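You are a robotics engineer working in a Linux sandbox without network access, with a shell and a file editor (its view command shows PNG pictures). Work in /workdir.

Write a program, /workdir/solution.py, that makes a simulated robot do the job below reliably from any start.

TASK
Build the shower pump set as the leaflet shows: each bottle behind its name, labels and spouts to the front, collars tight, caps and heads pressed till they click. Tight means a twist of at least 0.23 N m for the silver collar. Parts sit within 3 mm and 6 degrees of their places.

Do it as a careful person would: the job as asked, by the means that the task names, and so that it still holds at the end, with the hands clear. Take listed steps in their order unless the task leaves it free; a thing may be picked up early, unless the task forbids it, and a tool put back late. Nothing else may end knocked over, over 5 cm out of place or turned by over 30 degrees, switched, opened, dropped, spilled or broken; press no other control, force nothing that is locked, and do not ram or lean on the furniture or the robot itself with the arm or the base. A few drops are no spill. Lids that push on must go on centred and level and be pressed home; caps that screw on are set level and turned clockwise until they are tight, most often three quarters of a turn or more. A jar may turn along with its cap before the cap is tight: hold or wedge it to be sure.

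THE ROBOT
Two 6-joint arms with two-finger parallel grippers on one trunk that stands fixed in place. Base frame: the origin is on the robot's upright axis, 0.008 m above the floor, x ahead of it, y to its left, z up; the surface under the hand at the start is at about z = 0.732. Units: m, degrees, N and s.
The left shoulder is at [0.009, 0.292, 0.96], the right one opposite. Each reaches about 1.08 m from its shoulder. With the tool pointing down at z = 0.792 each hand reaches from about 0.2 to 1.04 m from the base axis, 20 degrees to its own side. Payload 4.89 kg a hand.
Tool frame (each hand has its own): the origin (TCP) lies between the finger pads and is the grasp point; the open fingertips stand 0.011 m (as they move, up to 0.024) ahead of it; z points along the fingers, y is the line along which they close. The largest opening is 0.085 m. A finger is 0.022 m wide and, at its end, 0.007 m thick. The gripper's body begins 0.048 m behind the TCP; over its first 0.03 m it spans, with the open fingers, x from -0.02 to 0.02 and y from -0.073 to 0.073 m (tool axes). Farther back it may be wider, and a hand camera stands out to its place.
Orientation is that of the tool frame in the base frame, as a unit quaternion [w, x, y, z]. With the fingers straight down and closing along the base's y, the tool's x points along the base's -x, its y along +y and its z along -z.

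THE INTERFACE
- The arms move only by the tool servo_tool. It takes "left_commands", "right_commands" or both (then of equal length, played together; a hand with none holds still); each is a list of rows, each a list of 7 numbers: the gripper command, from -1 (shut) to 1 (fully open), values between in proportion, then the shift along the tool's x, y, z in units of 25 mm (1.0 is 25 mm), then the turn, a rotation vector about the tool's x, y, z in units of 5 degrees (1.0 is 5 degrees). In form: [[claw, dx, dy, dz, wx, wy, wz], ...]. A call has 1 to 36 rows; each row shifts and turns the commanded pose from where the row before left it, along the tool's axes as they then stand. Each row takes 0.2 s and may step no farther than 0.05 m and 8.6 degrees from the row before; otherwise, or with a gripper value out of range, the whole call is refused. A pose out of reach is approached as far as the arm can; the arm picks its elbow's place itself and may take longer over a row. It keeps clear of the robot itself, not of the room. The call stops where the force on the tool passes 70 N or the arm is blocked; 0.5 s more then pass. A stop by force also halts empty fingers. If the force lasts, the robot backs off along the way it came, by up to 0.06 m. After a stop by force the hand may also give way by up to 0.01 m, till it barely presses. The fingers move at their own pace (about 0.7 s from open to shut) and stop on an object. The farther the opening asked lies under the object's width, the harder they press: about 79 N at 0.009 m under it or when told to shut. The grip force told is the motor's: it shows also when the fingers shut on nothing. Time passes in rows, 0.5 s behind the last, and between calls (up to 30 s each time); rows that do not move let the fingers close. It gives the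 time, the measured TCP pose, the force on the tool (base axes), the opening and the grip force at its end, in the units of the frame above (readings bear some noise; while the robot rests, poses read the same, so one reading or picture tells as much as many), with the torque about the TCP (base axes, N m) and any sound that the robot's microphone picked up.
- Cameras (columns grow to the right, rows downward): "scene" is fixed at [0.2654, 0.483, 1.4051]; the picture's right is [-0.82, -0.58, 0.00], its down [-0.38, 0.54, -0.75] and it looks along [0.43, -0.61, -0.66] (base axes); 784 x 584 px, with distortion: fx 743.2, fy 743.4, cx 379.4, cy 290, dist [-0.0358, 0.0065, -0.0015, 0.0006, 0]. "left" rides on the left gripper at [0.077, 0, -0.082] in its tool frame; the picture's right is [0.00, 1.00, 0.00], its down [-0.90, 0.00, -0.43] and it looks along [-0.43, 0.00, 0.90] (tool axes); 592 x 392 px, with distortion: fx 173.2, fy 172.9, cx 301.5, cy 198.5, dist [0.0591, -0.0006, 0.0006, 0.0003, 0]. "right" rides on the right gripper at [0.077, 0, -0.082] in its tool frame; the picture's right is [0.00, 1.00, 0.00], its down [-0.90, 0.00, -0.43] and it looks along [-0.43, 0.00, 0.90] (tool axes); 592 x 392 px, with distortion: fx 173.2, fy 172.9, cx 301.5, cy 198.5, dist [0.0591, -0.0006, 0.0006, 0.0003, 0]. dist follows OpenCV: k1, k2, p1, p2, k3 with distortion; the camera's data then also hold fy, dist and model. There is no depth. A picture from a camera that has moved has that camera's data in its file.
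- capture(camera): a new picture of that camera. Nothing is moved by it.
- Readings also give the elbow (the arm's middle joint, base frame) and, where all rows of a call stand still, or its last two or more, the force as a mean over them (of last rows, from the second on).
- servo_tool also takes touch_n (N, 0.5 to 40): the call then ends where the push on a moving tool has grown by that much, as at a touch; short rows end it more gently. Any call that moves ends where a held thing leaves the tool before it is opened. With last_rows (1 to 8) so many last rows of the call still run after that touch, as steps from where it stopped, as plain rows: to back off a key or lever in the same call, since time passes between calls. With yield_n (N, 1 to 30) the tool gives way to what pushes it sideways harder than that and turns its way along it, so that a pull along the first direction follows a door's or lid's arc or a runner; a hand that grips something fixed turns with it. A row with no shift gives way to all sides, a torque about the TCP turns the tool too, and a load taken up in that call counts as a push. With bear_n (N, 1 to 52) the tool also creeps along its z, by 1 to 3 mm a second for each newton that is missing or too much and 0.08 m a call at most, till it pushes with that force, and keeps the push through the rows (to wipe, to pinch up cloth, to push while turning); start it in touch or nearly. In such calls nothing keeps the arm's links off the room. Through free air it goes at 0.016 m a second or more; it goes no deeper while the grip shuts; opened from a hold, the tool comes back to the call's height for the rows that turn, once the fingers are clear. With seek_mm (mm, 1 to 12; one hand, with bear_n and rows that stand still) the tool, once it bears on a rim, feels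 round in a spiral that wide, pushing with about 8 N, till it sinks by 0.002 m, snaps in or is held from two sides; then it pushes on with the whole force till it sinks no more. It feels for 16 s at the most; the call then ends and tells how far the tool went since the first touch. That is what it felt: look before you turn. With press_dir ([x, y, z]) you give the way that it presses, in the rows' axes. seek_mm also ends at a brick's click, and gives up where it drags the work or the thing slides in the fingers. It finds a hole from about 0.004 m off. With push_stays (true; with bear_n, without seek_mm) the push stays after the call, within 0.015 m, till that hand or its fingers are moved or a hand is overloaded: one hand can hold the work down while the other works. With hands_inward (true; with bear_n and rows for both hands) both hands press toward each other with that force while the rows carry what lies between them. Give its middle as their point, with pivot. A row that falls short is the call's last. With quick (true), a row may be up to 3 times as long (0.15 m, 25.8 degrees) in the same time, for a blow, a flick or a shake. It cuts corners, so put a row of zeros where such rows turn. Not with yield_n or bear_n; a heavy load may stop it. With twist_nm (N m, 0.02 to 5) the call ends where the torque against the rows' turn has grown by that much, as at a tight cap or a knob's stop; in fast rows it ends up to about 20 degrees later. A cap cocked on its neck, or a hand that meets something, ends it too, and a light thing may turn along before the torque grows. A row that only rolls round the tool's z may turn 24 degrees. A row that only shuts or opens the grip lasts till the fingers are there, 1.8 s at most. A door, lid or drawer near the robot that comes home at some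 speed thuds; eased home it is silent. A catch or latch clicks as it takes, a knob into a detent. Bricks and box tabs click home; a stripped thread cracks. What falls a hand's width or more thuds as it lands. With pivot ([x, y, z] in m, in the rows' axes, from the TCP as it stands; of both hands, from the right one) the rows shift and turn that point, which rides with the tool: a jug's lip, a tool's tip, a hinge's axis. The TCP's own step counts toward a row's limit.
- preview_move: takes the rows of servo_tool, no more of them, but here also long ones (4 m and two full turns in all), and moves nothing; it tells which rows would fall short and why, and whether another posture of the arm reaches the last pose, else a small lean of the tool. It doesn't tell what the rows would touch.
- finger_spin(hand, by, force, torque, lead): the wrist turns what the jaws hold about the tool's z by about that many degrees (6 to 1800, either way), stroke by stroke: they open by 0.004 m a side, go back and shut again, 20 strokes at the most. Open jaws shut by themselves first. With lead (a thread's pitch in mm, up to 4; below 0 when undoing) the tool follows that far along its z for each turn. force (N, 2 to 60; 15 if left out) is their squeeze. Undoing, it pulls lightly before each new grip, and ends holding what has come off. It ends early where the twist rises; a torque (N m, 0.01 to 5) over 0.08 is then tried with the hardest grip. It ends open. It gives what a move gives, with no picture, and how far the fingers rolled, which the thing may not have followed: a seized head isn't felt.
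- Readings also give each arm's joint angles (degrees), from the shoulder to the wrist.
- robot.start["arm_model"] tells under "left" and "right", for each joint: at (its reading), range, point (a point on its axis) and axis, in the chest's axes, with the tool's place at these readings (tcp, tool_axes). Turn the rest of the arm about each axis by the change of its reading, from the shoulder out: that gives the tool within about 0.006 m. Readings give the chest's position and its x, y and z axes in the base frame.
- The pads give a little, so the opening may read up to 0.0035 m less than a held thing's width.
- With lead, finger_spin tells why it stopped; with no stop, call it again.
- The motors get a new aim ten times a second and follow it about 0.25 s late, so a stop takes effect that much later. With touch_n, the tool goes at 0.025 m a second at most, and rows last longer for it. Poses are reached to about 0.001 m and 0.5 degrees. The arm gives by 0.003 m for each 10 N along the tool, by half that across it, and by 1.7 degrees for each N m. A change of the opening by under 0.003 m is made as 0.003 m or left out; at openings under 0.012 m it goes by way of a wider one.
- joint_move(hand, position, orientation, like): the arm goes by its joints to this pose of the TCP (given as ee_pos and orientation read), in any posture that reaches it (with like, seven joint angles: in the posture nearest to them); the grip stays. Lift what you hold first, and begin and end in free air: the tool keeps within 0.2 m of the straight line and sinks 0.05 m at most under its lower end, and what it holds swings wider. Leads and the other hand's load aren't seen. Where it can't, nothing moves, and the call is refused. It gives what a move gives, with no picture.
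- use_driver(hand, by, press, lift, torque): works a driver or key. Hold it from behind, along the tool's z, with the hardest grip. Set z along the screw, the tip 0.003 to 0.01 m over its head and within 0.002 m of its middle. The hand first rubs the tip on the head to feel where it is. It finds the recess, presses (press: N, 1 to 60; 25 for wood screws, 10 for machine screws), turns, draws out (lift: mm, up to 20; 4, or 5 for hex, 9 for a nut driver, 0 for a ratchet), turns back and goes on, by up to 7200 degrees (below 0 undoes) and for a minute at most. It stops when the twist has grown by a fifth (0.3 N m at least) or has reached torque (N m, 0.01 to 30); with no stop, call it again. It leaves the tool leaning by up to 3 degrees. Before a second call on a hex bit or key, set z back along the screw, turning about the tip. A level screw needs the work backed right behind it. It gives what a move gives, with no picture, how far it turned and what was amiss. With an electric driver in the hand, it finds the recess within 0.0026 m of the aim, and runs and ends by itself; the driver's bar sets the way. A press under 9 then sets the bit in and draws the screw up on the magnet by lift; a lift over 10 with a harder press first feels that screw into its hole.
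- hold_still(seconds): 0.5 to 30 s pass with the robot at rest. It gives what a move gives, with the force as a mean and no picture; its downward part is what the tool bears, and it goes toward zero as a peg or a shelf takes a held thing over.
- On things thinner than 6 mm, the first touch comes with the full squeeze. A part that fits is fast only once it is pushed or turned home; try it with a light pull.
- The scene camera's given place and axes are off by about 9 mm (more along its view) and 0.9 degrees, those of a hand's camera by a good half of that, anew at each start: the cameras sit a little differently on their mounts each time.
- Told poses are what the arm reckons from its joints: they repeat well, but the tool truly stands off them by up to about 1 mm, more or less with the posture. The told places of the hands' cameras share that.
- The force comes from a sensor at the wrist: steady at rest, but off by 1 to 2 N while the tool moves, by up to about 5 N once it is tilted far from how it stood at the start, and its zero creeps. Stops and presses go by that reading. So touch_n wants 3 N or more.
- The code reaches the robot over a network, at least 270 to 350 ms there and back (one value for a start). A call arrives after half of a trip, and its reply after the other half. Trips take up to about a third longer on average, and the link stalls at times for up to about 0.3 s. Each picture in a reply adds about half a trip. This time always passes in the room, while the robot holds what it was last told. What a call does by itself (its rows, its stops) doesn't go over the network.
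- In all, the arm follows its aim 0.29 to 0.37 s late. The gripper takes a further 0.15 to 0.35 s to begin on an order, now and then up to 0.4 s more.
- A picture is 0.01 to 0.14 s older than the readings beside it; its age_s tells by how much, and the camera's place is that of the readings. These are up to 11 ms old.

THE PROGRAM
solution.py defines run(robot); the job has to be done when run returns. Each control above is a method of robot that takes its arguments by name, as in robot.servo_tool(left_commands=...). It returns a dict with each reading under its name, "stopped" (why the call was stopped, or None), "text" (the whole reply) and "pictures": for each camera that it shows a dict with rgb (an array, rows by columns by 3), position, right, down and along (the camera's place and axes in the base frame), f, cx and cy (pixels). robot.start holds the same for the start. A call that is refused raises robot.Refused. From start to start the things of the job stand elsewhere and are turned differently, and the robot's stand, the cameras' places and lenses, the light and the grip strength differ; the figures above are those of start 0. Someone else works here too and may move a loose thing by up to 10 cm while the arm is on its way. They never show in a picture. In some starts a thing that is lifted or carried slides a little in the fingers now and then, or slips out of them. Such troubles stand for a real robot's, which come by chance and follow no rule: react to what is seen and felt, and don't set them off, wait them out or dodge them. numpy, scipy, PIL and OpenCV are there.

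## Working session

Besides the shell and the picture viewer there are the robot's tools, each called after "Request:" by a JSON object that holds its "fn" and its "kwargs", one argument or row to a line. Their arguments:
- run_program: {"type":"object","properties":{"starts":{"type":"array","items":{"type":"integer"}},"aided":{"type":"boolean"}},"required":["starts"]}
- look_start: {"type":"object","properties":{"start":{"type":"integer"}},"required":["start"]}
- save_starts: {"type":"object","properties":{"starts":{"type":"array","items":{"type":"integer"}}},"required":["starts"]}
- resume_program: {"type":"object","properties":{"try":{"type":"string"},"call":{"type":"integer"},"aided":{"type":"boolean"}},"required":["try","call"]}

Start 0 reads:
t: 0.0
left_ee_pos: [0.5551, 0.0788, 1.0957]
left_orientation: [0.0, 0.0, 1.0, 0.0]
left_contact_force: [0.0, 0.0, 0.0]
left_ft_torque: [0.0, 0.0, 0.0]
left_finger_gap: 0.0851
left_finger_force: 0.1
left_joint angles: [21.7, 13.0, 0.0, 82.3, 95.3, 90.0, 21.7]
left_elbow: [0.1459, 0.3781, 1.3742]
right_ee_pos: [0.6661, -0.4067, 1.0841]
right_orientation: [0.0, 0.0, 1.0, 0.0]
right_contact_force: [0.0, 0.0, 0.0]
right_ft_torque: [0.0, 0.0, 0.0]
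right_finger_gap: 0.0851
right_finger_force: 0.1
right_joint angles: [-11.5, 13.9, 0.0, 82.9, 96.8, 90.0, -11.5]
right_elbow: [0.161, -0.434, 1.3729]
chest position: [-0.0, 0.0, 0.9601]
chest axes: [[1.0, 0.0, 0.0], [0.0, 1.0, 0.0], [0.0, 0.0, 1.0]]
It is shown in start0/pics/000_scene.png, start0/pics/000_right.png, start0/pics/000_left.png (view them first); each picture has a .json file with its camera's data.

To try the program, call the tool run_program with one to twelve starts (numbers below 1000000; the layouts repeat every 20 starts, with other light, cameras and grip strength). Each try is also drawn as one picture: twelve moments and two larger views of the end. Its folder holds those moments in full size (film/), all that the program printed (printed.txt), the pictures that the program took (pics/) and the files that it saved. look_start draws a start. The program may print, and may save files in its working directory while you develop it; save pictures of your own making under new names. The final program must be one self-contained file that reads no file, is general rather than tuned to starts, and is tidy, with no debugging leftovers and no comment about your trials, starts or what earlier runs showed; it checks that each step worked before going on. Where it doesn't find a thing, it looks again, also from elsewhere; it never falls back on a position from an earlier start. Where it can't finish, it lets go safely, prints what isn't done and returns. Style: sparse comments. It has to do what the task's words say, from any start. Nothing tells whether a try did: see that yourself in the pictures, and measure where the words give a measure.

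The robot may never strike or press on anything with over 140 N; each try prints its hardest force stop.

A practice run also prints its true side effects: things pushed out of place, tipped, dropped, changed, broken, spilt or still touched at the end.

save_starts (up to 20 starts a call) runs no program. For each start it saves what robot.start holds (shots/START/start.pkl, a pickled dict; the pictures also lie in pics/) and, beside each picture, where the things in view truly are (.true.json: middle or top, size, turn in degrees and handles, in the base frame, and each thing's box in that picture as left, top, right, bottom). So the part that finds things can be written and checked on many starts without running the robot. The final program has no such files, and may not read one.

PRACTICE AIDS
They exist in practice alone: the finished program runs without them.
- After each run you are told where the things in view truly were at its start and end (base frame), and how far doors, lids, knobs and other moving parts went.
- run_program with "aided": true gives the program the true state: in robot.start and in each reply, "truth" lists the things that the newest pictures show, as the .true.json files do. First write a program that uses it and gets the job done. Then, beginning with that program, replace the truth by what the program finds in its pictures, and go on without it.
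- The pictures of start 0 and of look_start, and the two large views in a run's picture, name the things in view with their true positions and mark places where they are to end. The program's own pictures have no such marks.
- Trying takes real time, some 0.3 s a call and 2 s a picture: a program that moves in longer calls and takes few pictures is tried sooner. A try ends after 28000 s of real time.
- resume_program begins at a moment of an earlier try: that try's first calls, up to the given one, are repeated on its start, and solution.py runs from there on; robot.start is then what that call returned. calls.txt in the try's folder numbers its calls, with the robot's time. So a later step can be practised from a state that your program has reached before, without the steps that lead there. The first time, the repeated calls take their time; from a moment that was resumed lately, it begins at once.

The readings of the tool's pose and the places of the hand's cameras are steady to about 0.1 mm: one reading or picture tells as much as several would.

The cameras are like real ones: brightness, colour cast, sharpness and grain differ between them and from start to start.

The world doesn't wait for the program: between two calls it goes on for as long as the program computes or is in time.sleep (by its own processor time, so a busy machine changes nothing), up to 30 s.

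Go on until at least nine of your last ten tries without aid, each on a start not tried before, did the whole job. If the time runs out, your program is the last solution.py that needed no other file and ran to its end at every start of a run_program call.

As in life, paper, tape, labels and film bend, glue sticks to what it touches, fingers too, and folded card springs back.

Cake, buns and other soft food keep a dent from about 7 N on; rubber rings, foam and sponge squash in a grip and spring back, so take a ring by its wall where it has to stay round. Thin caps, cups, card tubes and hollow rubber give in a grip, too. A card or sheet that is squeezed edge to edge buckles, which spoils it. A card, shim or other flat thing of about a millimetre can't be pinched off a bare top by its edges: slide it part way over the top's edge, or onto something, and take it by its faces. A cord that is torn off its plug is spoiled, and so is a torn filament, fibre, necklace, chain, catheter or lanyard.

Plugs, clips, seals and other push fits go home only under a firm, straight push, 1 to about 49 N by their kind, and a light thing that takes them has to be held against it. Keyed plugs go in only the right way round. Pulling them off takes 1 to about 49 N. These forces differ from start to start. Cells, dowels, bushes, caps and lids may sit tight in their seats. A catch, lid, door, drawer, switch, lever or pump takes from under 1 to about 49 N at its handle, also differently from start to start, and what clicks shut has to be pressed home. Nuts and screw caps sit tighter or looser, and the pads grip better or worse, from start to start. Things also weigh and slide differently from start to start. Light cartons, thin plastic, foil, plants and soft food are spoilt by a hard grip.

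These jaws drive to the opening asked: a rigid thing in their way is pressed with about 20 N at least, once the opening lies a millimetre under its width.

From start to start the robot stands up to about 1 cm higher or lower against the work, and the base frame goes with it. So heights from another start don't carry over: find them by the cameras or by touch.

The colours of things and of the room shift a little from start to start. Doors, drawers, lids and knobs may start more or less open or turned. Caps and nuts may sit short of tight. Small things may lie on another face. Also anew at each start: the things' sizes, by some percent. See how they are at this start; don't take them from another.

```bash
cd /workdir; ls -laR . | head -50; cat start0/pics/*.json; nproc; python3 -c "import cv2,numpy,scipy;print(cv2.__version__,numpy.__version__,scipy.__version__)"
```

```text
.:
total 16
drwxr-xr-x  4 agent agent 4096 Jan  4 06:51 .
drwxr-xr-x 22 root  root  4096 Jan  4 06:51 ..
drwxr-xr-x  2 agent agent 4096 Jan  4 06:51 pics
drwxr-xr-x  3 agent agent 4096 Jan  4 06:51 start0

./pics:
total 8
drwxr-xr-x 2 agent agent 4096 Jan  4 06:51 .
drwxr-xr-x 4 agent agent 4096 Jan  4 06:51 ..

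./start0:
total 12
drwxr-xr-x 3 agent agent 4096 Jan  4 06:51 .
drwxr-xr-x 4 agent agent 4096 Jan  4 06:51 ..
drwxr-xr-x 2 agent agent 4096 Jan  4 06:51 pics

./start0/pics:
total 1352
drwxr-xr-x 2 agent agent   4096 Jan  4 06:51 .
drwxr-xr-x 3 agent agent   4096 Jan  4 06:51 ..
-rw-r--r-- 1 agent agent    272 Jan  1  1970 000_left.json
-rw-r--r-- 1 agent agent 337402 Jan  1  1970 000_left.png
-rw-r--r-- 1 agent agent    276 Jan  1  1970 000_right.json
-rw-r--r-- 1 agent agent 379962 Jan  1  1970 000_right.png
-rw-r--r-- 1 agent agent    275 Jan  1  1970 000_scene.json
-rw-r--r-- 1 agent agent 640593 Jan  1  1970 000_scene.png
{"position": [0.4772, 0.0784, 1.1769], "right": [0.002, 1.0, -0.0006], "down": [0.902, -0.0016, 0.4317], "along": [0.4317, -0.0014, -0.902], "f": 173.2, "cx": 301.5, "cy": 198.5, "fy": 172.9, "dist": [0.0591, -0.0006, 0.0006, 0.0003, 0], "model": "radial", "age_s": 0.052}{"position": [0.5895, -0.4067, 1.1649], "right": [0.0019, 1.0, -0.0009], "down": [0.9021, -0.0013, 0.4315], "along": [0.4315, -0.0016, -0.9021], "f": 173.2, "cx": 301.5, "cy": 198.5, "fy": 172.9, "dist": [0.0591, -0.0006, 0.0006, 0.0003, 0], "model": "radial", "age_s": 0.055}{"position": [0.2654, 0.483, 1.4051], "right": [-0.816, -0.578, 0.0], "down": [-0.3822, 0.5396, -0.7501], "along": [0.4336, -0.6121, -0.6613], "f": 743.2, "cx": 379.4, "cy": 290.0, "fy": 743.4, "dist": [-0.0358, 0.0065, -0.0015, 0.0006, 0], "model": "radial", "age_s": 0.028}2
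4.12.0 2.3.5 1.16.1
```

View /workdir/start0/pics/000_scene.png

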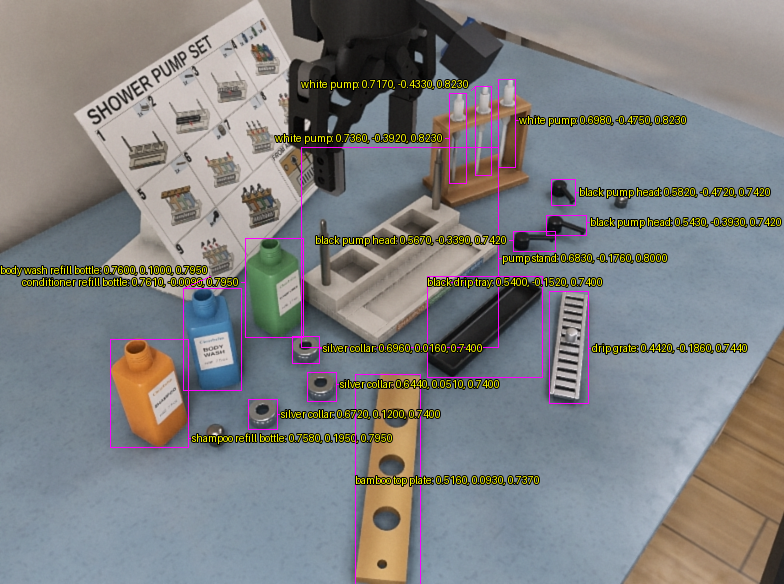

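View /workdir/start0/pics/000_right.png

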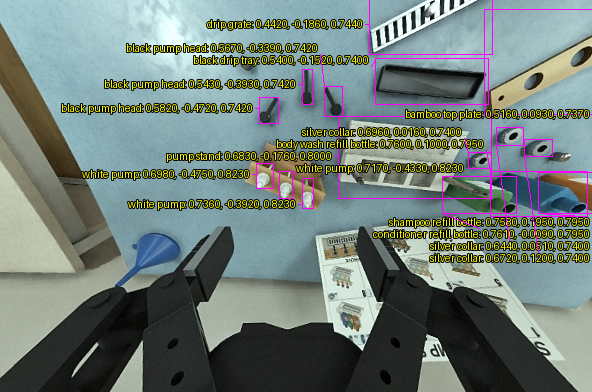

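View /workdir/start0/pics/000_left.png

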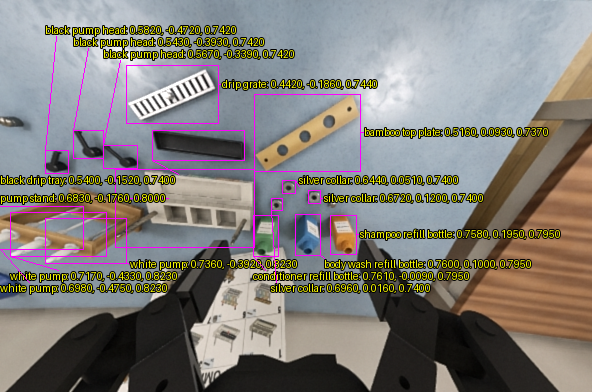

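Request:
{"fn": "save_starts", "kwargs": {
  "starts": [0,1,2,3,4,5,6,7,8,9,10,11,12,13,14,15,16,17,18,19]
}}

```text
shots/0: start.pkl, pics/000_scene.true.json, pics/000_right.true.json, pics/000_left.true.json
shots/1: start.pkl, pics/000_scene.true.json, pics/000_right.true.json, pics/000_left.true.json
shots/2: start.pkl, pics/000_scene.true.json, pics/000_right.true.json, pics/000_left.true.json
shots/3: start.pkl, pics/000_scene.true.json, pics/000_right.true.json, pics/000_left.true.json
shots/4: start.pkl, pics/000_scene.true.json, pics/000_right.true.json, pics/000_left.true.json
shots/5: start.pkl, pics/000_scene.true.json, pics/000_right.true.json, pics/000_left.true.json
shots/6: start.pkl, pics/000_scene.true.json, pics/000_right.true.json, pics/000_left.true.json
shots/7: start.pkl, pics/000_scene.true.json, pics/000_right.true.json, pics/000_left.true.json
shots/8: start.pkl, pics/000_scene.true.json, pics/000_right.true.json, pics/000_left.true.json
shots/9: start.pkl, pics/000_scene.true.json, pics/000_right.true.json, pics/000_left.true.json
shots/10: start.pkl, pics/000_scene.true.json, pics/000_right.true.json, pics/000_left.true.json
shots/11: start.pkl, pics/000_scene.true.json, pics/000_right.true.json, pics/000_left.true.json
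shots/12: start.pkl, pics/000_scene.true.json, pics/000_right.true.json, pics/000_left.true.json
shots/13: start.pkl, pics/000_scene.true.json, pics/000_right.true.json, pics/000_left.true.json
shots/14: start.pkl, pics/000_scene.true.json, pics/000_right.true.json, pics/000_left.true.json
shots/15: start.pkl, pics/000_scene.true.json, pics/000_right.true.json, pics/000_left.true.json
shots/16: start.pkl, pics/000_scene.true.json, pics/000_right.true.json, pics/000_left.true.json
shots/17: start.pkl, pics/000_scene.true.json, pics/000_right.true.json, pics/000_left.true.json
shots/18: start.pkl, pics/000_scene.true.json, pics/000_right.true.json, pics/000_left.true.json
shots/19: start.pkl, pics/000_scene.true.json, pics/000_right.true.json, pics/000_left.true.json
```

```bash
cd /workdir; ls -R shots | head -30; cat shots/0/pics/*scene*.true.json
```

```text
shots:
0
1
10
11
12
13
14
15
16
17
18
19
2
3
4
5
6
7
8
9

shots/0:
pics
start.pkl

shots/0/pics:
000_left.json
000_left.png
000_left.true.json
{"time_s": 0.0, "things": [{"name": "pump stand", "centre": [0.683, -0.176, 0.8], "size": [0.253, 0.134, 0.137], "yaw": -96.0, "tilt": 0, "foot_top_z": [0.732, 0.869], "box": [301, 147, 498, 347]}, {"name": "black drip tray", "centre": [0.54, -0.152, 0.74], "size": [0.192, 0.043, 0.017], "yaw": -97.0, "tilt": 0, "foot_top_z": [0.732, 0.749], "box": [427, 276, 542, 377]}, {"name": "drip grate", "centre": [0.442, -0.186, 0.744], "size": [0.183, 0.033, 0.024], "yaw": 110.0, "tilt": 0, "foot_top_z": [0.732, 0.756], "box": [549, 291, 588, 403]}, {"name": "shampoo refill bottle", "centre": [0.758, 0.195, 0.795], "size": [0.049, 0.049, 0.126], "yaw": -87.0, "tilt": 0, "foot_top_z": [0.732, 0.857], "box": [110, 339, 188, 447]}, {"name": "white pump", "centre": [0.736, -0.392, 0.823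], "size": [0.023, 0.023, 0.15], "yaw": -115.0, "tilt": 0, "foot_top_z": [0.748, 0.898], "box": [449, 93, 466, 183]}, {"name": "conditioner refill bottle", "centre": [0.761, -0.009, 0.795], "size": [0.049, 0.049, 0.126], "yaw": -94.0, "tilt": 0, "foot_top_z": [0.732, 0.857], "box": [245, 238, 303, 337]}, {"name": "white pump", "centre": [0.717, -0.433, 0.823], "size": [0.023, 0.023, 0.15], "yaw": -115.0, "tilt": 0, "foot_top_z": [0.748, 0.898], "box": [475, 86, 491, 175]}, {"name": "body wash refill bottle", "centre": [0.76, 0.1, 0.795], "size": [0.049, 0.049, 0.126], "yaw": -128.0, "tilt": 0, "foot_top_z": [0.732, 0.857], "box": [183, 288, 241, 390]}, {"name": "white pump", "centre": [0.698, -0.475, 0.823], "size": [0.023, 0.023, 0.15], "yaw": -115.0, "tilt": 0, "foot_top_z": [0.748, 0.898], "box": [498, 79, 515, 167]}, {"name": "bamboo top plate", "centre": [0.516, 0.093, 0.737], "size": [0.253, 0.047, 0.01], "yaw": 120.0, "tilt": 0, "foot_top_z": [0.732, 0.742], "box": [355, 374, 420, 587]}, {"name": "silver collar", "centre": [0.696, 0.016, 0.74], "size": [0.032, 0.032, 0.016], "yaw": -84.0, "tilt": 0, "foot_top_z": [0.732, 0.748], "box": [292, 336, 319, 363]}, {"name": "black pump head", "centre": [0.567, -0.339, 0.742], "size": [0.022, 0.058, 0.02], "yaw": -56.0, "tilt": 0, "foot_top_z": [0.732, 0.752], "box": [513, 231, 555, 251]}, {"name": "silver collar", "centre": [0.644, 0.051, 0.74], "size": [0.032, 0.032, 0.016], "yaw": -96.0, "tilt": 0, "foot_top_z": [0.732, 0.748], "box": [307, 372, 336, 401]}, {"name": "black pump head", "centre": [0.543, -0.393, 0.742], "size": [0.022, 0.058, 0.02], "yaw": -88.0, "tilt": 0, "foot_top_z": [0.732, 0.752], "box": [546, 215, 586, 235]}, {"name": "silver collar", "centre": [0.672, 0.12, 0.74], "size": [0.032, 0.032, 0.016], "yaw":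 11.0, "tilt": 0, "foot_top_z": [0.732, 0.748], "box": [248, 399, 277, 429]}, {"name": "black pump head", "centre": [0.582, -0.472, 0.742], "size": [0.022, 0.058, 0.02], "yaw": -129.0, "tilt": 0, "foot_top_z": [0.732, 0.752], "box": [551, 179, 575, 205]}]}
```

```bash
cd /workdir; cat > tr.py <<'E'
import json,glob,pickle
def truth(s):
    d={}
    out=[]
    for c in ['scene','left','right']:
        for t in json.load(open(f'shots/{s}/pics/000_{c}.true.json'))['things']:
            k=(t['name'],tuple(t['centre']) if 'centre' in t else str(t))
            if k not in d: d[k]=1; out.append(t)
    return sorted(out,key=lambda t:t['name'])
if __name__=='__main__':
  for s in range(20):
    st=pickle.load(open(f'shots/{s}/start.pkl','rb'))
    print('---',s,st['left_ee_pos'],st['right_ee_pos'],st['pictures']['scene']['position'])
    if s<6:
      for t in truth(s): print({k:v for k,v in t.items() if k!='box'}.values())
E
python3 tr.py | sed 's/dict_values//'; python3 -c "
import pickle
s=pickle.load(open('shots/0/start.pkl','rb'))
for k,v in s.items():
    if k!='pictures': print(k,v)
print({k:v for k,v in s['pictures']['left'].items() if k!='rgb'})
"
python3 -c "
from PIL import Image
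for n in range(0,20,6):
  im=Image.new('RGB',(784*2,584*3))
  for i in range(n,min(n+6,20)):
    im.paste(Image.open(f'shots/{i}/pics/000_scene.png'),((i-n)%2*784,(i-n)//2*584))
  im.save(f'pics/m{n}.png')
"
```

```text
--- 0 [0.5551, 0.0788, 1.0957] [0.6661, -0.4067, 1.0841] [0.2654 0.483  1.4051]
(['bamboo top plate', [0.516, 0.093, 0.737], [0.253, 0.047, 0.01], 120.0, 0, [0.732, 0.742]])
(['black drip tray', [0.54, -0.152, 0.74], [0.192, 0.043, 0.017], -97.0, 0, [0.732, 0.749]])
(['black pump head', [0.567, -0.339, 0.742], [0.022, 0.058, 0.02], -56.0, 0, [0.732, 0.752]])
(['black pump head', [0.543, -0.393, 0.742], [0.022, 0.058, 0.02], -88.0, 0, [0.732, 0.752]])
(['black pump head', [0.582, -0.472, 0.742], [0.022, 0.058, 0.02], -129.0, 0, [0.732, 0.752]])
(['body wash refill bottle', [0.76, 0.1, 0.795], [0.049, 0.049, 0.126], -128.0, 0, [0.732, 0.857]])
(['conditioner refill bottle', [0.761, -0.009, 0.795], [0.049, 0.049, 0.126], -94.0, 0, [0.732, 0.857]])
(['drip grate', [0.442, -0.186, 0.744], [0.183, 0.033, 0.024], 110.0, 0, [0.732, 0.756]])
(['pump stand', [0.683, -0.176, 0.8], [0.253, 0.134, 0.137], -96.0, 0, [0.732, 0.869]])
(['shampoo refill bottle', [0.758, 0.195, 0.795], [0.049, 0.049, 0.126], -87.0, 0, [0.732, 0.857]])
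(['silver collar', [0.696, 0.016, 0.74], [0.032, 0.032, 0.016], -84.0, 0, [0.732, 0.748]])
(['silver collar', [0.644, 0.051, 0.74], [0.032, 0.032, 0.016], -96.0, 0, [0.732, 0.748]])
(['silver collar', [0.672, 0.12, 0.74], [0.032, 0.032, 0.016], 11.0, 0, [0.732, 0.748]])
(['white pump', [0.736, -0.392, 0.823], [0.023, 0.023, 0.15], -115.0, 0, [0.748, 0.898]])
(['white pump', [0.717, -0.433, 0.823], [0.023, 0.023, 0.15], -115.0, 0, [0.748, 0.898]])
(['white pump', [0.698, -0.475, 0.823], [0.023, 0.023, 0.15], -115.0, 0, [0.748, 0.898]])
--- 1 [0.5238, 0.1994, 1.0606] [0.6699, -0.4127, 1.0592] [0.1478 0.926  2.1101]
(['bamboo top plate', [0.92, 0.164, 0.75], [0.246, 0.045, 0.01], 95.0, 0, [0.745, 0.755]])
(['black drip tray', [0.649, 0.008, 0.754], [0.187, 0.041, 0.017], 92.0, 0, [0.745, 0.762]])
(['black pump head', [0.82, -0.241, 0.755], [0.022, 0.056, 0.02], -84.0, 0, [0.745, 0.765]])
(['black pump head', [0.726, -0.283, 0.755], [0.022, 0.056, 0.02], -70.0, 0, [0.745, 0.765]])
(['black pump head', [0.767, -0.356, 0.755], [0.022, 0.056, 0.02], -100.0, 0, [0.745, 0.765]])
(['body wash refill bottle', [0.832, 0.246, 0.806], [0.047, 0.047, 0.122], -71.0, 0, [0.745, 0.867]])
(['conditioner refill bottle', [0.831, 0.137, 0.806], [0.047, 0.047, 0.122], -77.0, 0, [0.745, 0.867]])
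(['drip grate', [0.645, -0.263, 0.757], [0.178, 0.033, 0.024], -95.0, 0, [0.745, 0.769]])
(['pump stand', [0.817, -0.067, 0.812], [0.246, 0.13, 0.133], -76.0, 0, [0.745, 0.878]])
(['shampoo refill bottle', [0.795, 0.324, 0.806], [0.047, 0.047, 0.122], -120.0, 0, [0.745, 0.867]])
(['silver collar', [0.753, 0.116, 0.753], [0.032, 0.032, 0.016], -82.0, 0, [0.745, 0.761]])
(['silver collar', [0.667, 0.162, 0.753], [0.032, 0.032, 0.016], -83.0, 0, [0.745, 0.761]])
(['silver collar', [0.621, 0.231, 0.753], [0.032, 0.032, 0.016], 19.0, 0, [0.745, 0.761]])
(['white pump', [0.912, -0.281, 0.834], [0.023, 0.023, 0.146], -84.0, 0, [0.761, 0.907]])
(['white pump', [0.917, -0.325, 0.834], [0.023, 0.023, 0.146], -84.0, 0, [0.761, 0.907]])
(['white pump', [0.922, -0.369, 0.834], [0.023, 0.023, 0.146], -84.0, 0, [0.761, 0.907]])
--- 2 [0.5706, 0.367, 1.0825] [0.5485, -0.1144, 1.0569] [ 0.5999 -0.5686  1.5941]
(['bamboo top plate', [0.492, 0.15, 0.755], [0.261, 0.048, 0.01], -134.0, 0, [0.75, 0.76]])
(['black drip tray', [0.531, -0.15, 0.759], [0.199, 0.044, 0.018], -155.0, 0, [0.75, 0.768]])
(['black pump head', [0.639, -0.036, 0.76], [0.023, 0.06, 0.021], -117.0, 0, [0.75, 0.771]])
(['black pump head', [0.725, -0.122, 0.76], [0.023, 0.06, 0.021], -59.0, 0, [0.75, 0.771]])
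(['black pump head', [0.673, -0.24, 0.76], [0.023, 0.06, 0.021], -100.0, 0, [0.75, 0.771]])
(['body wash refill bottle', [0.75, 0.354, 0.815], [0.05, 0.05, 0.13], 31.0, 0, [0.75, 0.88]])
(['conditioner refill bottle', [0.809, 0.253, 0.815], [0.05, 0.05, 0.13], -102.0, 0, [0.75, 0.88]])
(['drip grate', [0.663, -0.327, 0.763], [0.189, 0.034, 0.025], 5.0, 0, [0.75, 0.775]])
(['pump stand', [0.783, 0.115, 0.821], [0.261, 0.138, 0.141], 9.0, 0, [0.75, 0.891]])
(['shampoo refill bottle', [0.831, 0.37, 0.815], [0.05, 0.05, 0.13], -87.0, 0, [0.75, 0.88]])
(['silver collar', [0.718, 0.268, 0.758], [0.033, 0.033, 0.017], 142.0, 0, [0.75, 0.767]])
(['silver collar', [0.658, 0.295, 0.758], [0.033, 0.033, 0.017], -168.0, 0, [0.75, 0.767]])
(['silver collar', [0.592, 0.32, 0.758], [0.033, 0.033, 0.017], -102.0, 0, [0.75, 0.767]])
(['white pump', [0.875, -0.096, 0.844], [0.024, 0.024, 0.155], -81.0, 0, [0.767, 0.921]])
(['white pump', [0.882, -0.143, 0.844], [0.024, 0.024, 0.155], -81.0, 0, [0.767, 0.921]])
(['white pump', [0.89, -0.189, 0.844], [0.024, 0.024, 0.155], -81.0, 0, [0.767, 0.921]])
--- 3 [0.5392, 0.3726, 1.1118] [0.5484, -0.1142, 1.0737] [0.5109 0.7362 1.5844]
(['bamboo top plate', [0.577, 0.403, 0.751], [0.262, 0.048, 0.01], 99.0, 0, [0.746, 0.756]])
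(['black drip tray', [0.535, 0.153, 0.755], [0.199, 0.044, 0.018], 28.0, 0, [0.746, 0.763]])
(['black pump head', [0.73, 0.036, 0.756], [0.023, 0.06, 0.021], -65.0, 0, [0.746, 0.767]])
(['black pump head', [0.746, -0.047, 0.756], [0.023, 0.06, 0.021], -121.0, 0, [0.746, 0.767]])
(['black pump head', [0.677, -0.176, 0.756], [0.023, 0.06, 0.021], -81.0, 0, [0.746, 0.767]])
(['body wash refill bottle', [0.808, 0.388, 0.811], [0.05, 0.05, 0.13], 134.0, 0, [0.746, 0.876]])
(['conditioner refill bottle', [0.816, 0.297, 0.811], [0.05, 0.05, 0.13], -139.0, 0, [0.746, 0.876]])
(['drip grate', [0.592, -0.009, 0.758], [0.19, 0.035, 0.025], -111.0, 0, [0.746, 0.771]])
(['pump stand', [0.847, 0.115, 0.817], [0.262, 0.139, 0.142], 96.0, 0, [0.746, 0.888]])
(['shampoo refill bottle', [0.835, 0.487, 0.811], [0.05, 0.05, 0.13], -96.0, 0, [0.746, 0.876]])
(['silver collar', [0.707, 0.248, 0.754], [0.034, 0.034, 0.017], -76.0, 0, [0.746, 0.762]])
(['silver collar', [0.663, 0.317, 0.754], [0.034, 0.034, 0.017], -88.0, 0, [0.746, 0.762]])
(['silver collar', [0.694, 0.458, 0.754], [0.034, 0.034, 0.017], -63.0, 0, [0.746, 0.762]])
(['white pump', [0.882, -0.094, 0.84], [0.024, 0.024, 0.155], -95.0, 0, [0.762, 0.918]])
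(['white pump', [0.878, -0.141, 0.84], [0.024, 0.024, 0.155], -95.0, 0, [0.762, 0.918]])
(['white pump', [0.874, -0.188, 0.84], [0.024, 0.024, 0.155], -95.0, 0, [0.762, 0.918]])
--- 4 [0.6152, 0.2062, 1.1052] [0.6548, -0.3443, 1.0349] [ 0.0355 -0.4993  1.3731]
(['bamboo top plate', [0.543, 0.231, 0.741], [0.266, 0.049, 0.011], -92.0, 0, [0.735, 0.746]])
(['black drip tray', [0.545, -0.105, 0.744], [0.202, 0.045, 0.018], -33.0, 0, [0.735, 0.753]])
(['black pump head', [0.694, -0.25, 0.746], [0.023, 0.061, 0.021], 111.0, 0, [0.735, 0.757]])
(['black pump head', [0.667, -0.299, 0.746], [0.023, 0.061, 0.021], -94.0, 0, [0.735, 0.757]])
(['black pump head', [0.634, -0.367, 0.746], [0.023, 0.061, 0.021], 152.0, 0, [0.735, 0.757]])
(['body wash refill bottle', [0.806, 0.233, 0.801], [0.051, 0.051, 0.132], -114.0, 0, [0.735, 0.867]])
(['conditioner refill bottle', [0.825, 0.109, 0.801], [0.051, 0.051, 0.132], -107.0, 0, [0.735, 0.867]])
(['drip grate', [0.493, -0.279, 0.748], [0.193, 0.035, 0.026], 19.0, 0, [0.735, 0.761]])
(['pump stand', [0.746, -0.074, 0.807], [0.266, 0.141, 0.144], -89.0, 0, [0.735, 0.879]])
(['shampoo refill bottle', [0.813, 0.315, 0.801], [0.051, 0.051, 0.132], -70.0, 0, [0.735, 0.867]])
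(['silver collar', [0.752, 0.103, 0.744], [0.034, 0.034, 0.017], -111.0, 0, [0.735, 0.752]])
(['silver collar', [0.608, 0.039, 0.744], [0.034, 0.034, 0.017], -120.0, 0, [0.735, 0.752]])
(['silver collar', [0.655, 0.107, 0.744], [0.034, 0.034, 0.017], 82.0, 0, [0.735, 0.752]])
(['white pump', [0.811, -0.271, 0.831], [0.025, 0.025, 0.158], -94.0, 0, [0.752, 0.91]])
(['white pump', [0.807, -0.319, 0.831], [0.025, 0.025, 0.158], -94.0, 0, [0.752, 0.91]])
(['white pump', [0.803, -0.366, 0.831], [0.025, 0.025, 0.158], -94.0, 0, [0.752, 0.91]])
--- 5 [0.6869, 0.2251, 1.0136] [0.5083, -0.2361, 1.0886] [0.2333 0.6203 1.3668]
(['bamboo top plate', [0.511, 0.261, 0.739], [0.243, 0.045, 0.01], 74.0, 0, [0.734, 0.744]])
(['black drip tray', [0.537, 0.039, 0.743], [0.185, 0.041, 0.017], 35.0, 0, [0.734, 0.751]])
(['black pump head', [0.642, -0.187, 0.744], [0.021, 0.056, 0.019], -85.0, 0, [0.734, 0.754]])
(['black pump head', [0.725, -0.207, 0.744], [0.021, 0.056, 0.019], -31.0, 0, [0.734, 0.754]])
(['black pump head', [0.743, -0.309, 0.744], [0.021, 0.056, 0.019], -65.0, 0, [0.734, 0.754]])
(['body wash refill bottle', [0.74, 0.294, 0.795], [0.047, 0.047, 0.121], -100.0, 0, [0.734, 0.855]])
(['conditioner refill bottle', [0.841, 0.171, 0.795], [0.047, 0.047, 0.121], -60.0, 0, [0.734, 0.855]])
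(['drip grate', [0.863, -0.009, 0.746], [0.176, 0.032, 0.023], 105.0, 0, [0.734, 0.758]])
(['pump stand', [0.743, -0.001, 0.8], [0.243, 0.129, 0.132], -85.0, 0, [0.734, 0.866]])
(['shampoo refill bottle', [0.825, 0.261, 0.795], [0.047, 0.047, 0.121], -82.0, 0, [0.734, 0.855]])
(['silver collar', [0.753, 0.208, 0.742], [0.031, 0.031, 0.016], 136.0, 0, [0.734, 0.75]])
(['silver collar', [0.671, 0.189, 0.742], [0.031, 0.031, 0.016], -114.0, 0, [0.734, 0.75]])
(['silver collar', [0.656, 0.317, 0.742], [0.031, 0.031, 0.016], -75.0, 0, [0.734, 0.75]])
(['white pump', [0.858, -0.218, 0.822], [0.023, 0.023, 0.144], -101.0, 0, [0.75, 0.894]])
(['white pump', [0.849, -0.261, 0.822], [0.023, 0.023, 0.144], -101.0, 0, [0.75, 0.894]])
(['white pump', [0.841, -0.304, 0.822], [0.023, 0.023, 0.144], -101.0, 0, [0.75, 0.894]])
--- 6 [0.538, 0.1565, 1.0969] [0.5969, -0.3124, 1.1214] [0.6256 0.6632 1.4837]
--- 7 [0.5473, 0.1231, 1.0131] [0.6596, -0.4553, 1.0566] [0.6584 0.6706 1.3825]
--- 8 [0.6349, 0.2439, 1.0617] [0.5711, -0.2329, 1.0429] [0.1527 0.3473 1.5377]
--- 9 [0.6937, 0.295, 1.0433] [0.5154, -0.2202, 1.1145] [ 0.3141 -0.7347  1.3736]
--- 10 [0.5294, 0.1849, 1.1116] [0.6545, -0.4043, 1.0624] [0.7296 0.6764 1.3982]
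--- 11 [0.522, 0.2042, 1.0268] [0.5438, -0.1363, 1.0304] [0.3948 0.0605 1.8486]
--- 12 [0.5582, 0.0528, 1.0818] [0.6089, -0.3754, 1.0751] [ 0.325  -0.8208  1.4799]
--- 13 [0.5385, 0.1557, 1.0426] [0.5856, -0.3302, 1.0198] [ 0.0207 -0.9624  1.5444]
--- 14 [0.526, 0.1939, 1.079] [0.5449, -0.2419, 1.0237] [0.6302 0.6187 1.4691]
--- 15 [0.5709, 0.1677, 1.0857] [0.5128, -0.3251, 1.0721] [ 0.2904 -0.8199  1.4078]
--- 16 [0.5557, 0.0779, 1.0772] [0.5441, -0.4226, 1.0943] [0.458  0.9415 1.5902]
--- 17 [0.5393, 0.1517, 1.1058] [0.5648, -0.3356, 1.125] [ 0.4932 -1.0114  1.6399]
--- 18 [0.5372, 0.1615, 1.0699] [0.6089, -0.3214, 1.0304] [0.4967 0.5853 1.4892]
--- 19 [0.6216, 0.2659, 1.0035] [0.6178, -0.2388, 1.0931] [ 0.3    -0.6768  1.3599]
stopped None
text t: 0.0
left_ee_pos: [0.5551, 0.0788, 1.0957]
left_orientation: [0.0, 0.0, 1.0, 0.0]
left_contact_force: [0.0, 0.0, 0.0]
left_ft_torque: [0.0, 0.0, 0.0]
left_finger_gap: 0.0851
left_finger_force: 0.1
left_joint angles: [21.7, 13.0, 0.0, 82.3, 95.3, 90.0, 21.7]
left_elbow: [0.1459, 0.3781, 1.3742]
right_ee_pos: [0.6661, -0.4067, 1.0841]
right_orientation: [0.0, 0.0, 1.0, 0.0]
right_contact_force: [0.0, 0.0, 0.0]
right_ft_torque: [0.0, 0.0, 0.0]
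right_finger_gap: 0.0851
right_finger_force: 0.1
right_joint angles: [-11.5, 13.9, 0.0, 82.9, 96.8, 90.0, -11.5]
right_elbow: [0.161, -0.434, 1.3729]
chest position: [-0.0, 0.0, 0.9601]
chest axes: [[1.0, 0.0, 0.0], [0.0, 1.0, 0.0], [0.0, 0.0, 1.0]]
t 0.0
left_ee_pos [0.5551, 0.0788, 1.0957]
left_orientation [0.0, 0.0, 1.0, 0.0]
left_contact_force [0.0, 0.0, 0.0]
left_ft_torque [0.0, 0.0, 0.0]
left_finger_gap 0.0851
left_finger_force 0.1
left_joint angles [21.7, 13.0, 0.0, 82.3, 95.3, 90.0, 21.7]
left_elbow [0.1459, 0.3781, 1.3742]
right_ee_pos [0.6661, -0.4067, 1.0841]
right_orientation [0.0, 0.0, 1.0, 0.0]
right_contact_force [0.0, 0.0, 0.0]
right_ft_torque [0.0, 0.0, 0.0]
right_finger_gap 0.0851
right_finger_force 0.1
right_joint angles [-11.5, 13.9, 0.0, 82.9, 96.8, 90.0, -11.5]
right_elbow [0.161, -0.434, 1.3729]
chest position [-0.0, 0.0, 0.9601]
chest axes [[1.0, 0.0, 0.0], [0.0, 1.0, 0.0], [0.0, 0.0, 1.0]]
arm_model {'left': {'at': [21.7, 13.0, 0.0, 82.31, 95.32, 90.0, 21.69], 'range': [[-170.0, 170.0], [-95.0, 112.0], [0.0, 0.0], [2.0, 164.0], [-66.0, 273.0], [-170.0, 170.0], [-175.0, 175.0]], 'point': [[0.06, 0.42, 0.0], [0.009, 0.2918, 0.0], [0.009, 0.2918, 0.0], [0.1463, 0.3781, 0.4141], [0.509, 0.2338, 0.3778], [0.462, 0.1158, 0.3778], [0.5549, 0.0789, 0.2778]], 'axis': [[0.0, 0.0, -1.0], [0.3697, 0.9292, 0.0], [0.0, 0.0, 0.0], [0.3697, 0.9292, 0.0], [-0.3697, -0.9292, 0.0], [0.9292, -0.3697, 0.0002], [-0.0002, 0.0001, 1.0]], 'slides': [False, False, False, False, False, False, False], 'tcp': [0.555, 0.0789, 0.1358], 'tool_axes': [[-1.0, 0.0, -0.0002], [0.0, 1.0, -0.0001], [0.0002, -0.0001, -1.0]]}, 'right': {'at': [-11.52, 13.9, 0.0, 82.91, 96.82, 90.03, -11.51], 'range': [[-170.0, 170.0], [-95.0, 112.0], [0.0, 0.0], [2.0, 164.0], [-66.0, 273.0], [-170.0, 170.0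], [-175.0, 175.0]], 'point': [[0.06, -0.42, 0.0], [0.0876, -0.2848, 0.0], [0.0876, -0.2848, 0.0], [0.1614, -0.4335, 0.4126], [0.5428, -0.5112, 0.3661], [0.5682, -0.3868, 0.3661], [0.6662, -0.4068, 0.2662]], 'axis': [[0.0, 0.0, 1.0], [0.1996, 0.9799, 0.0], [0.0, 0.0, 0.0], [0.1996, 0.9799, 0.0], [-0.1996, -0.9799, 0.0], [-0.9799, 0.1996, -0.0004], [0.0003, -0.0006, -1.0]], 'slides': [False, False, False, False, False, False, False], 'tcp': [0.6662, -0.4069, 0.1241], 'tool_axes': [[-1.0, 0.0001, -0.0003], [0.0001, 1.0, -0.0006], [0.0003, -0.0006, -1.0]]}}
{'position': array([0.4772, 0.0784, 1.1769]), 'right': array([ 2.e-03,  1.e+00, -6.e-04]), 'down': array([ 0.902 , -0.0016,  0.4317]), 'along': array([ 0.4317, -0.0014, -0.902 ]), 'f': 173.2, 'cx': 301.5, 'cy': 198.5, 'fy': 172.9, 'dist': array([ 0.0591, -0.0006,  0.0006,  0.0003,  0.    ]), 'model': 'radial', 'age_s': 0.052}
```

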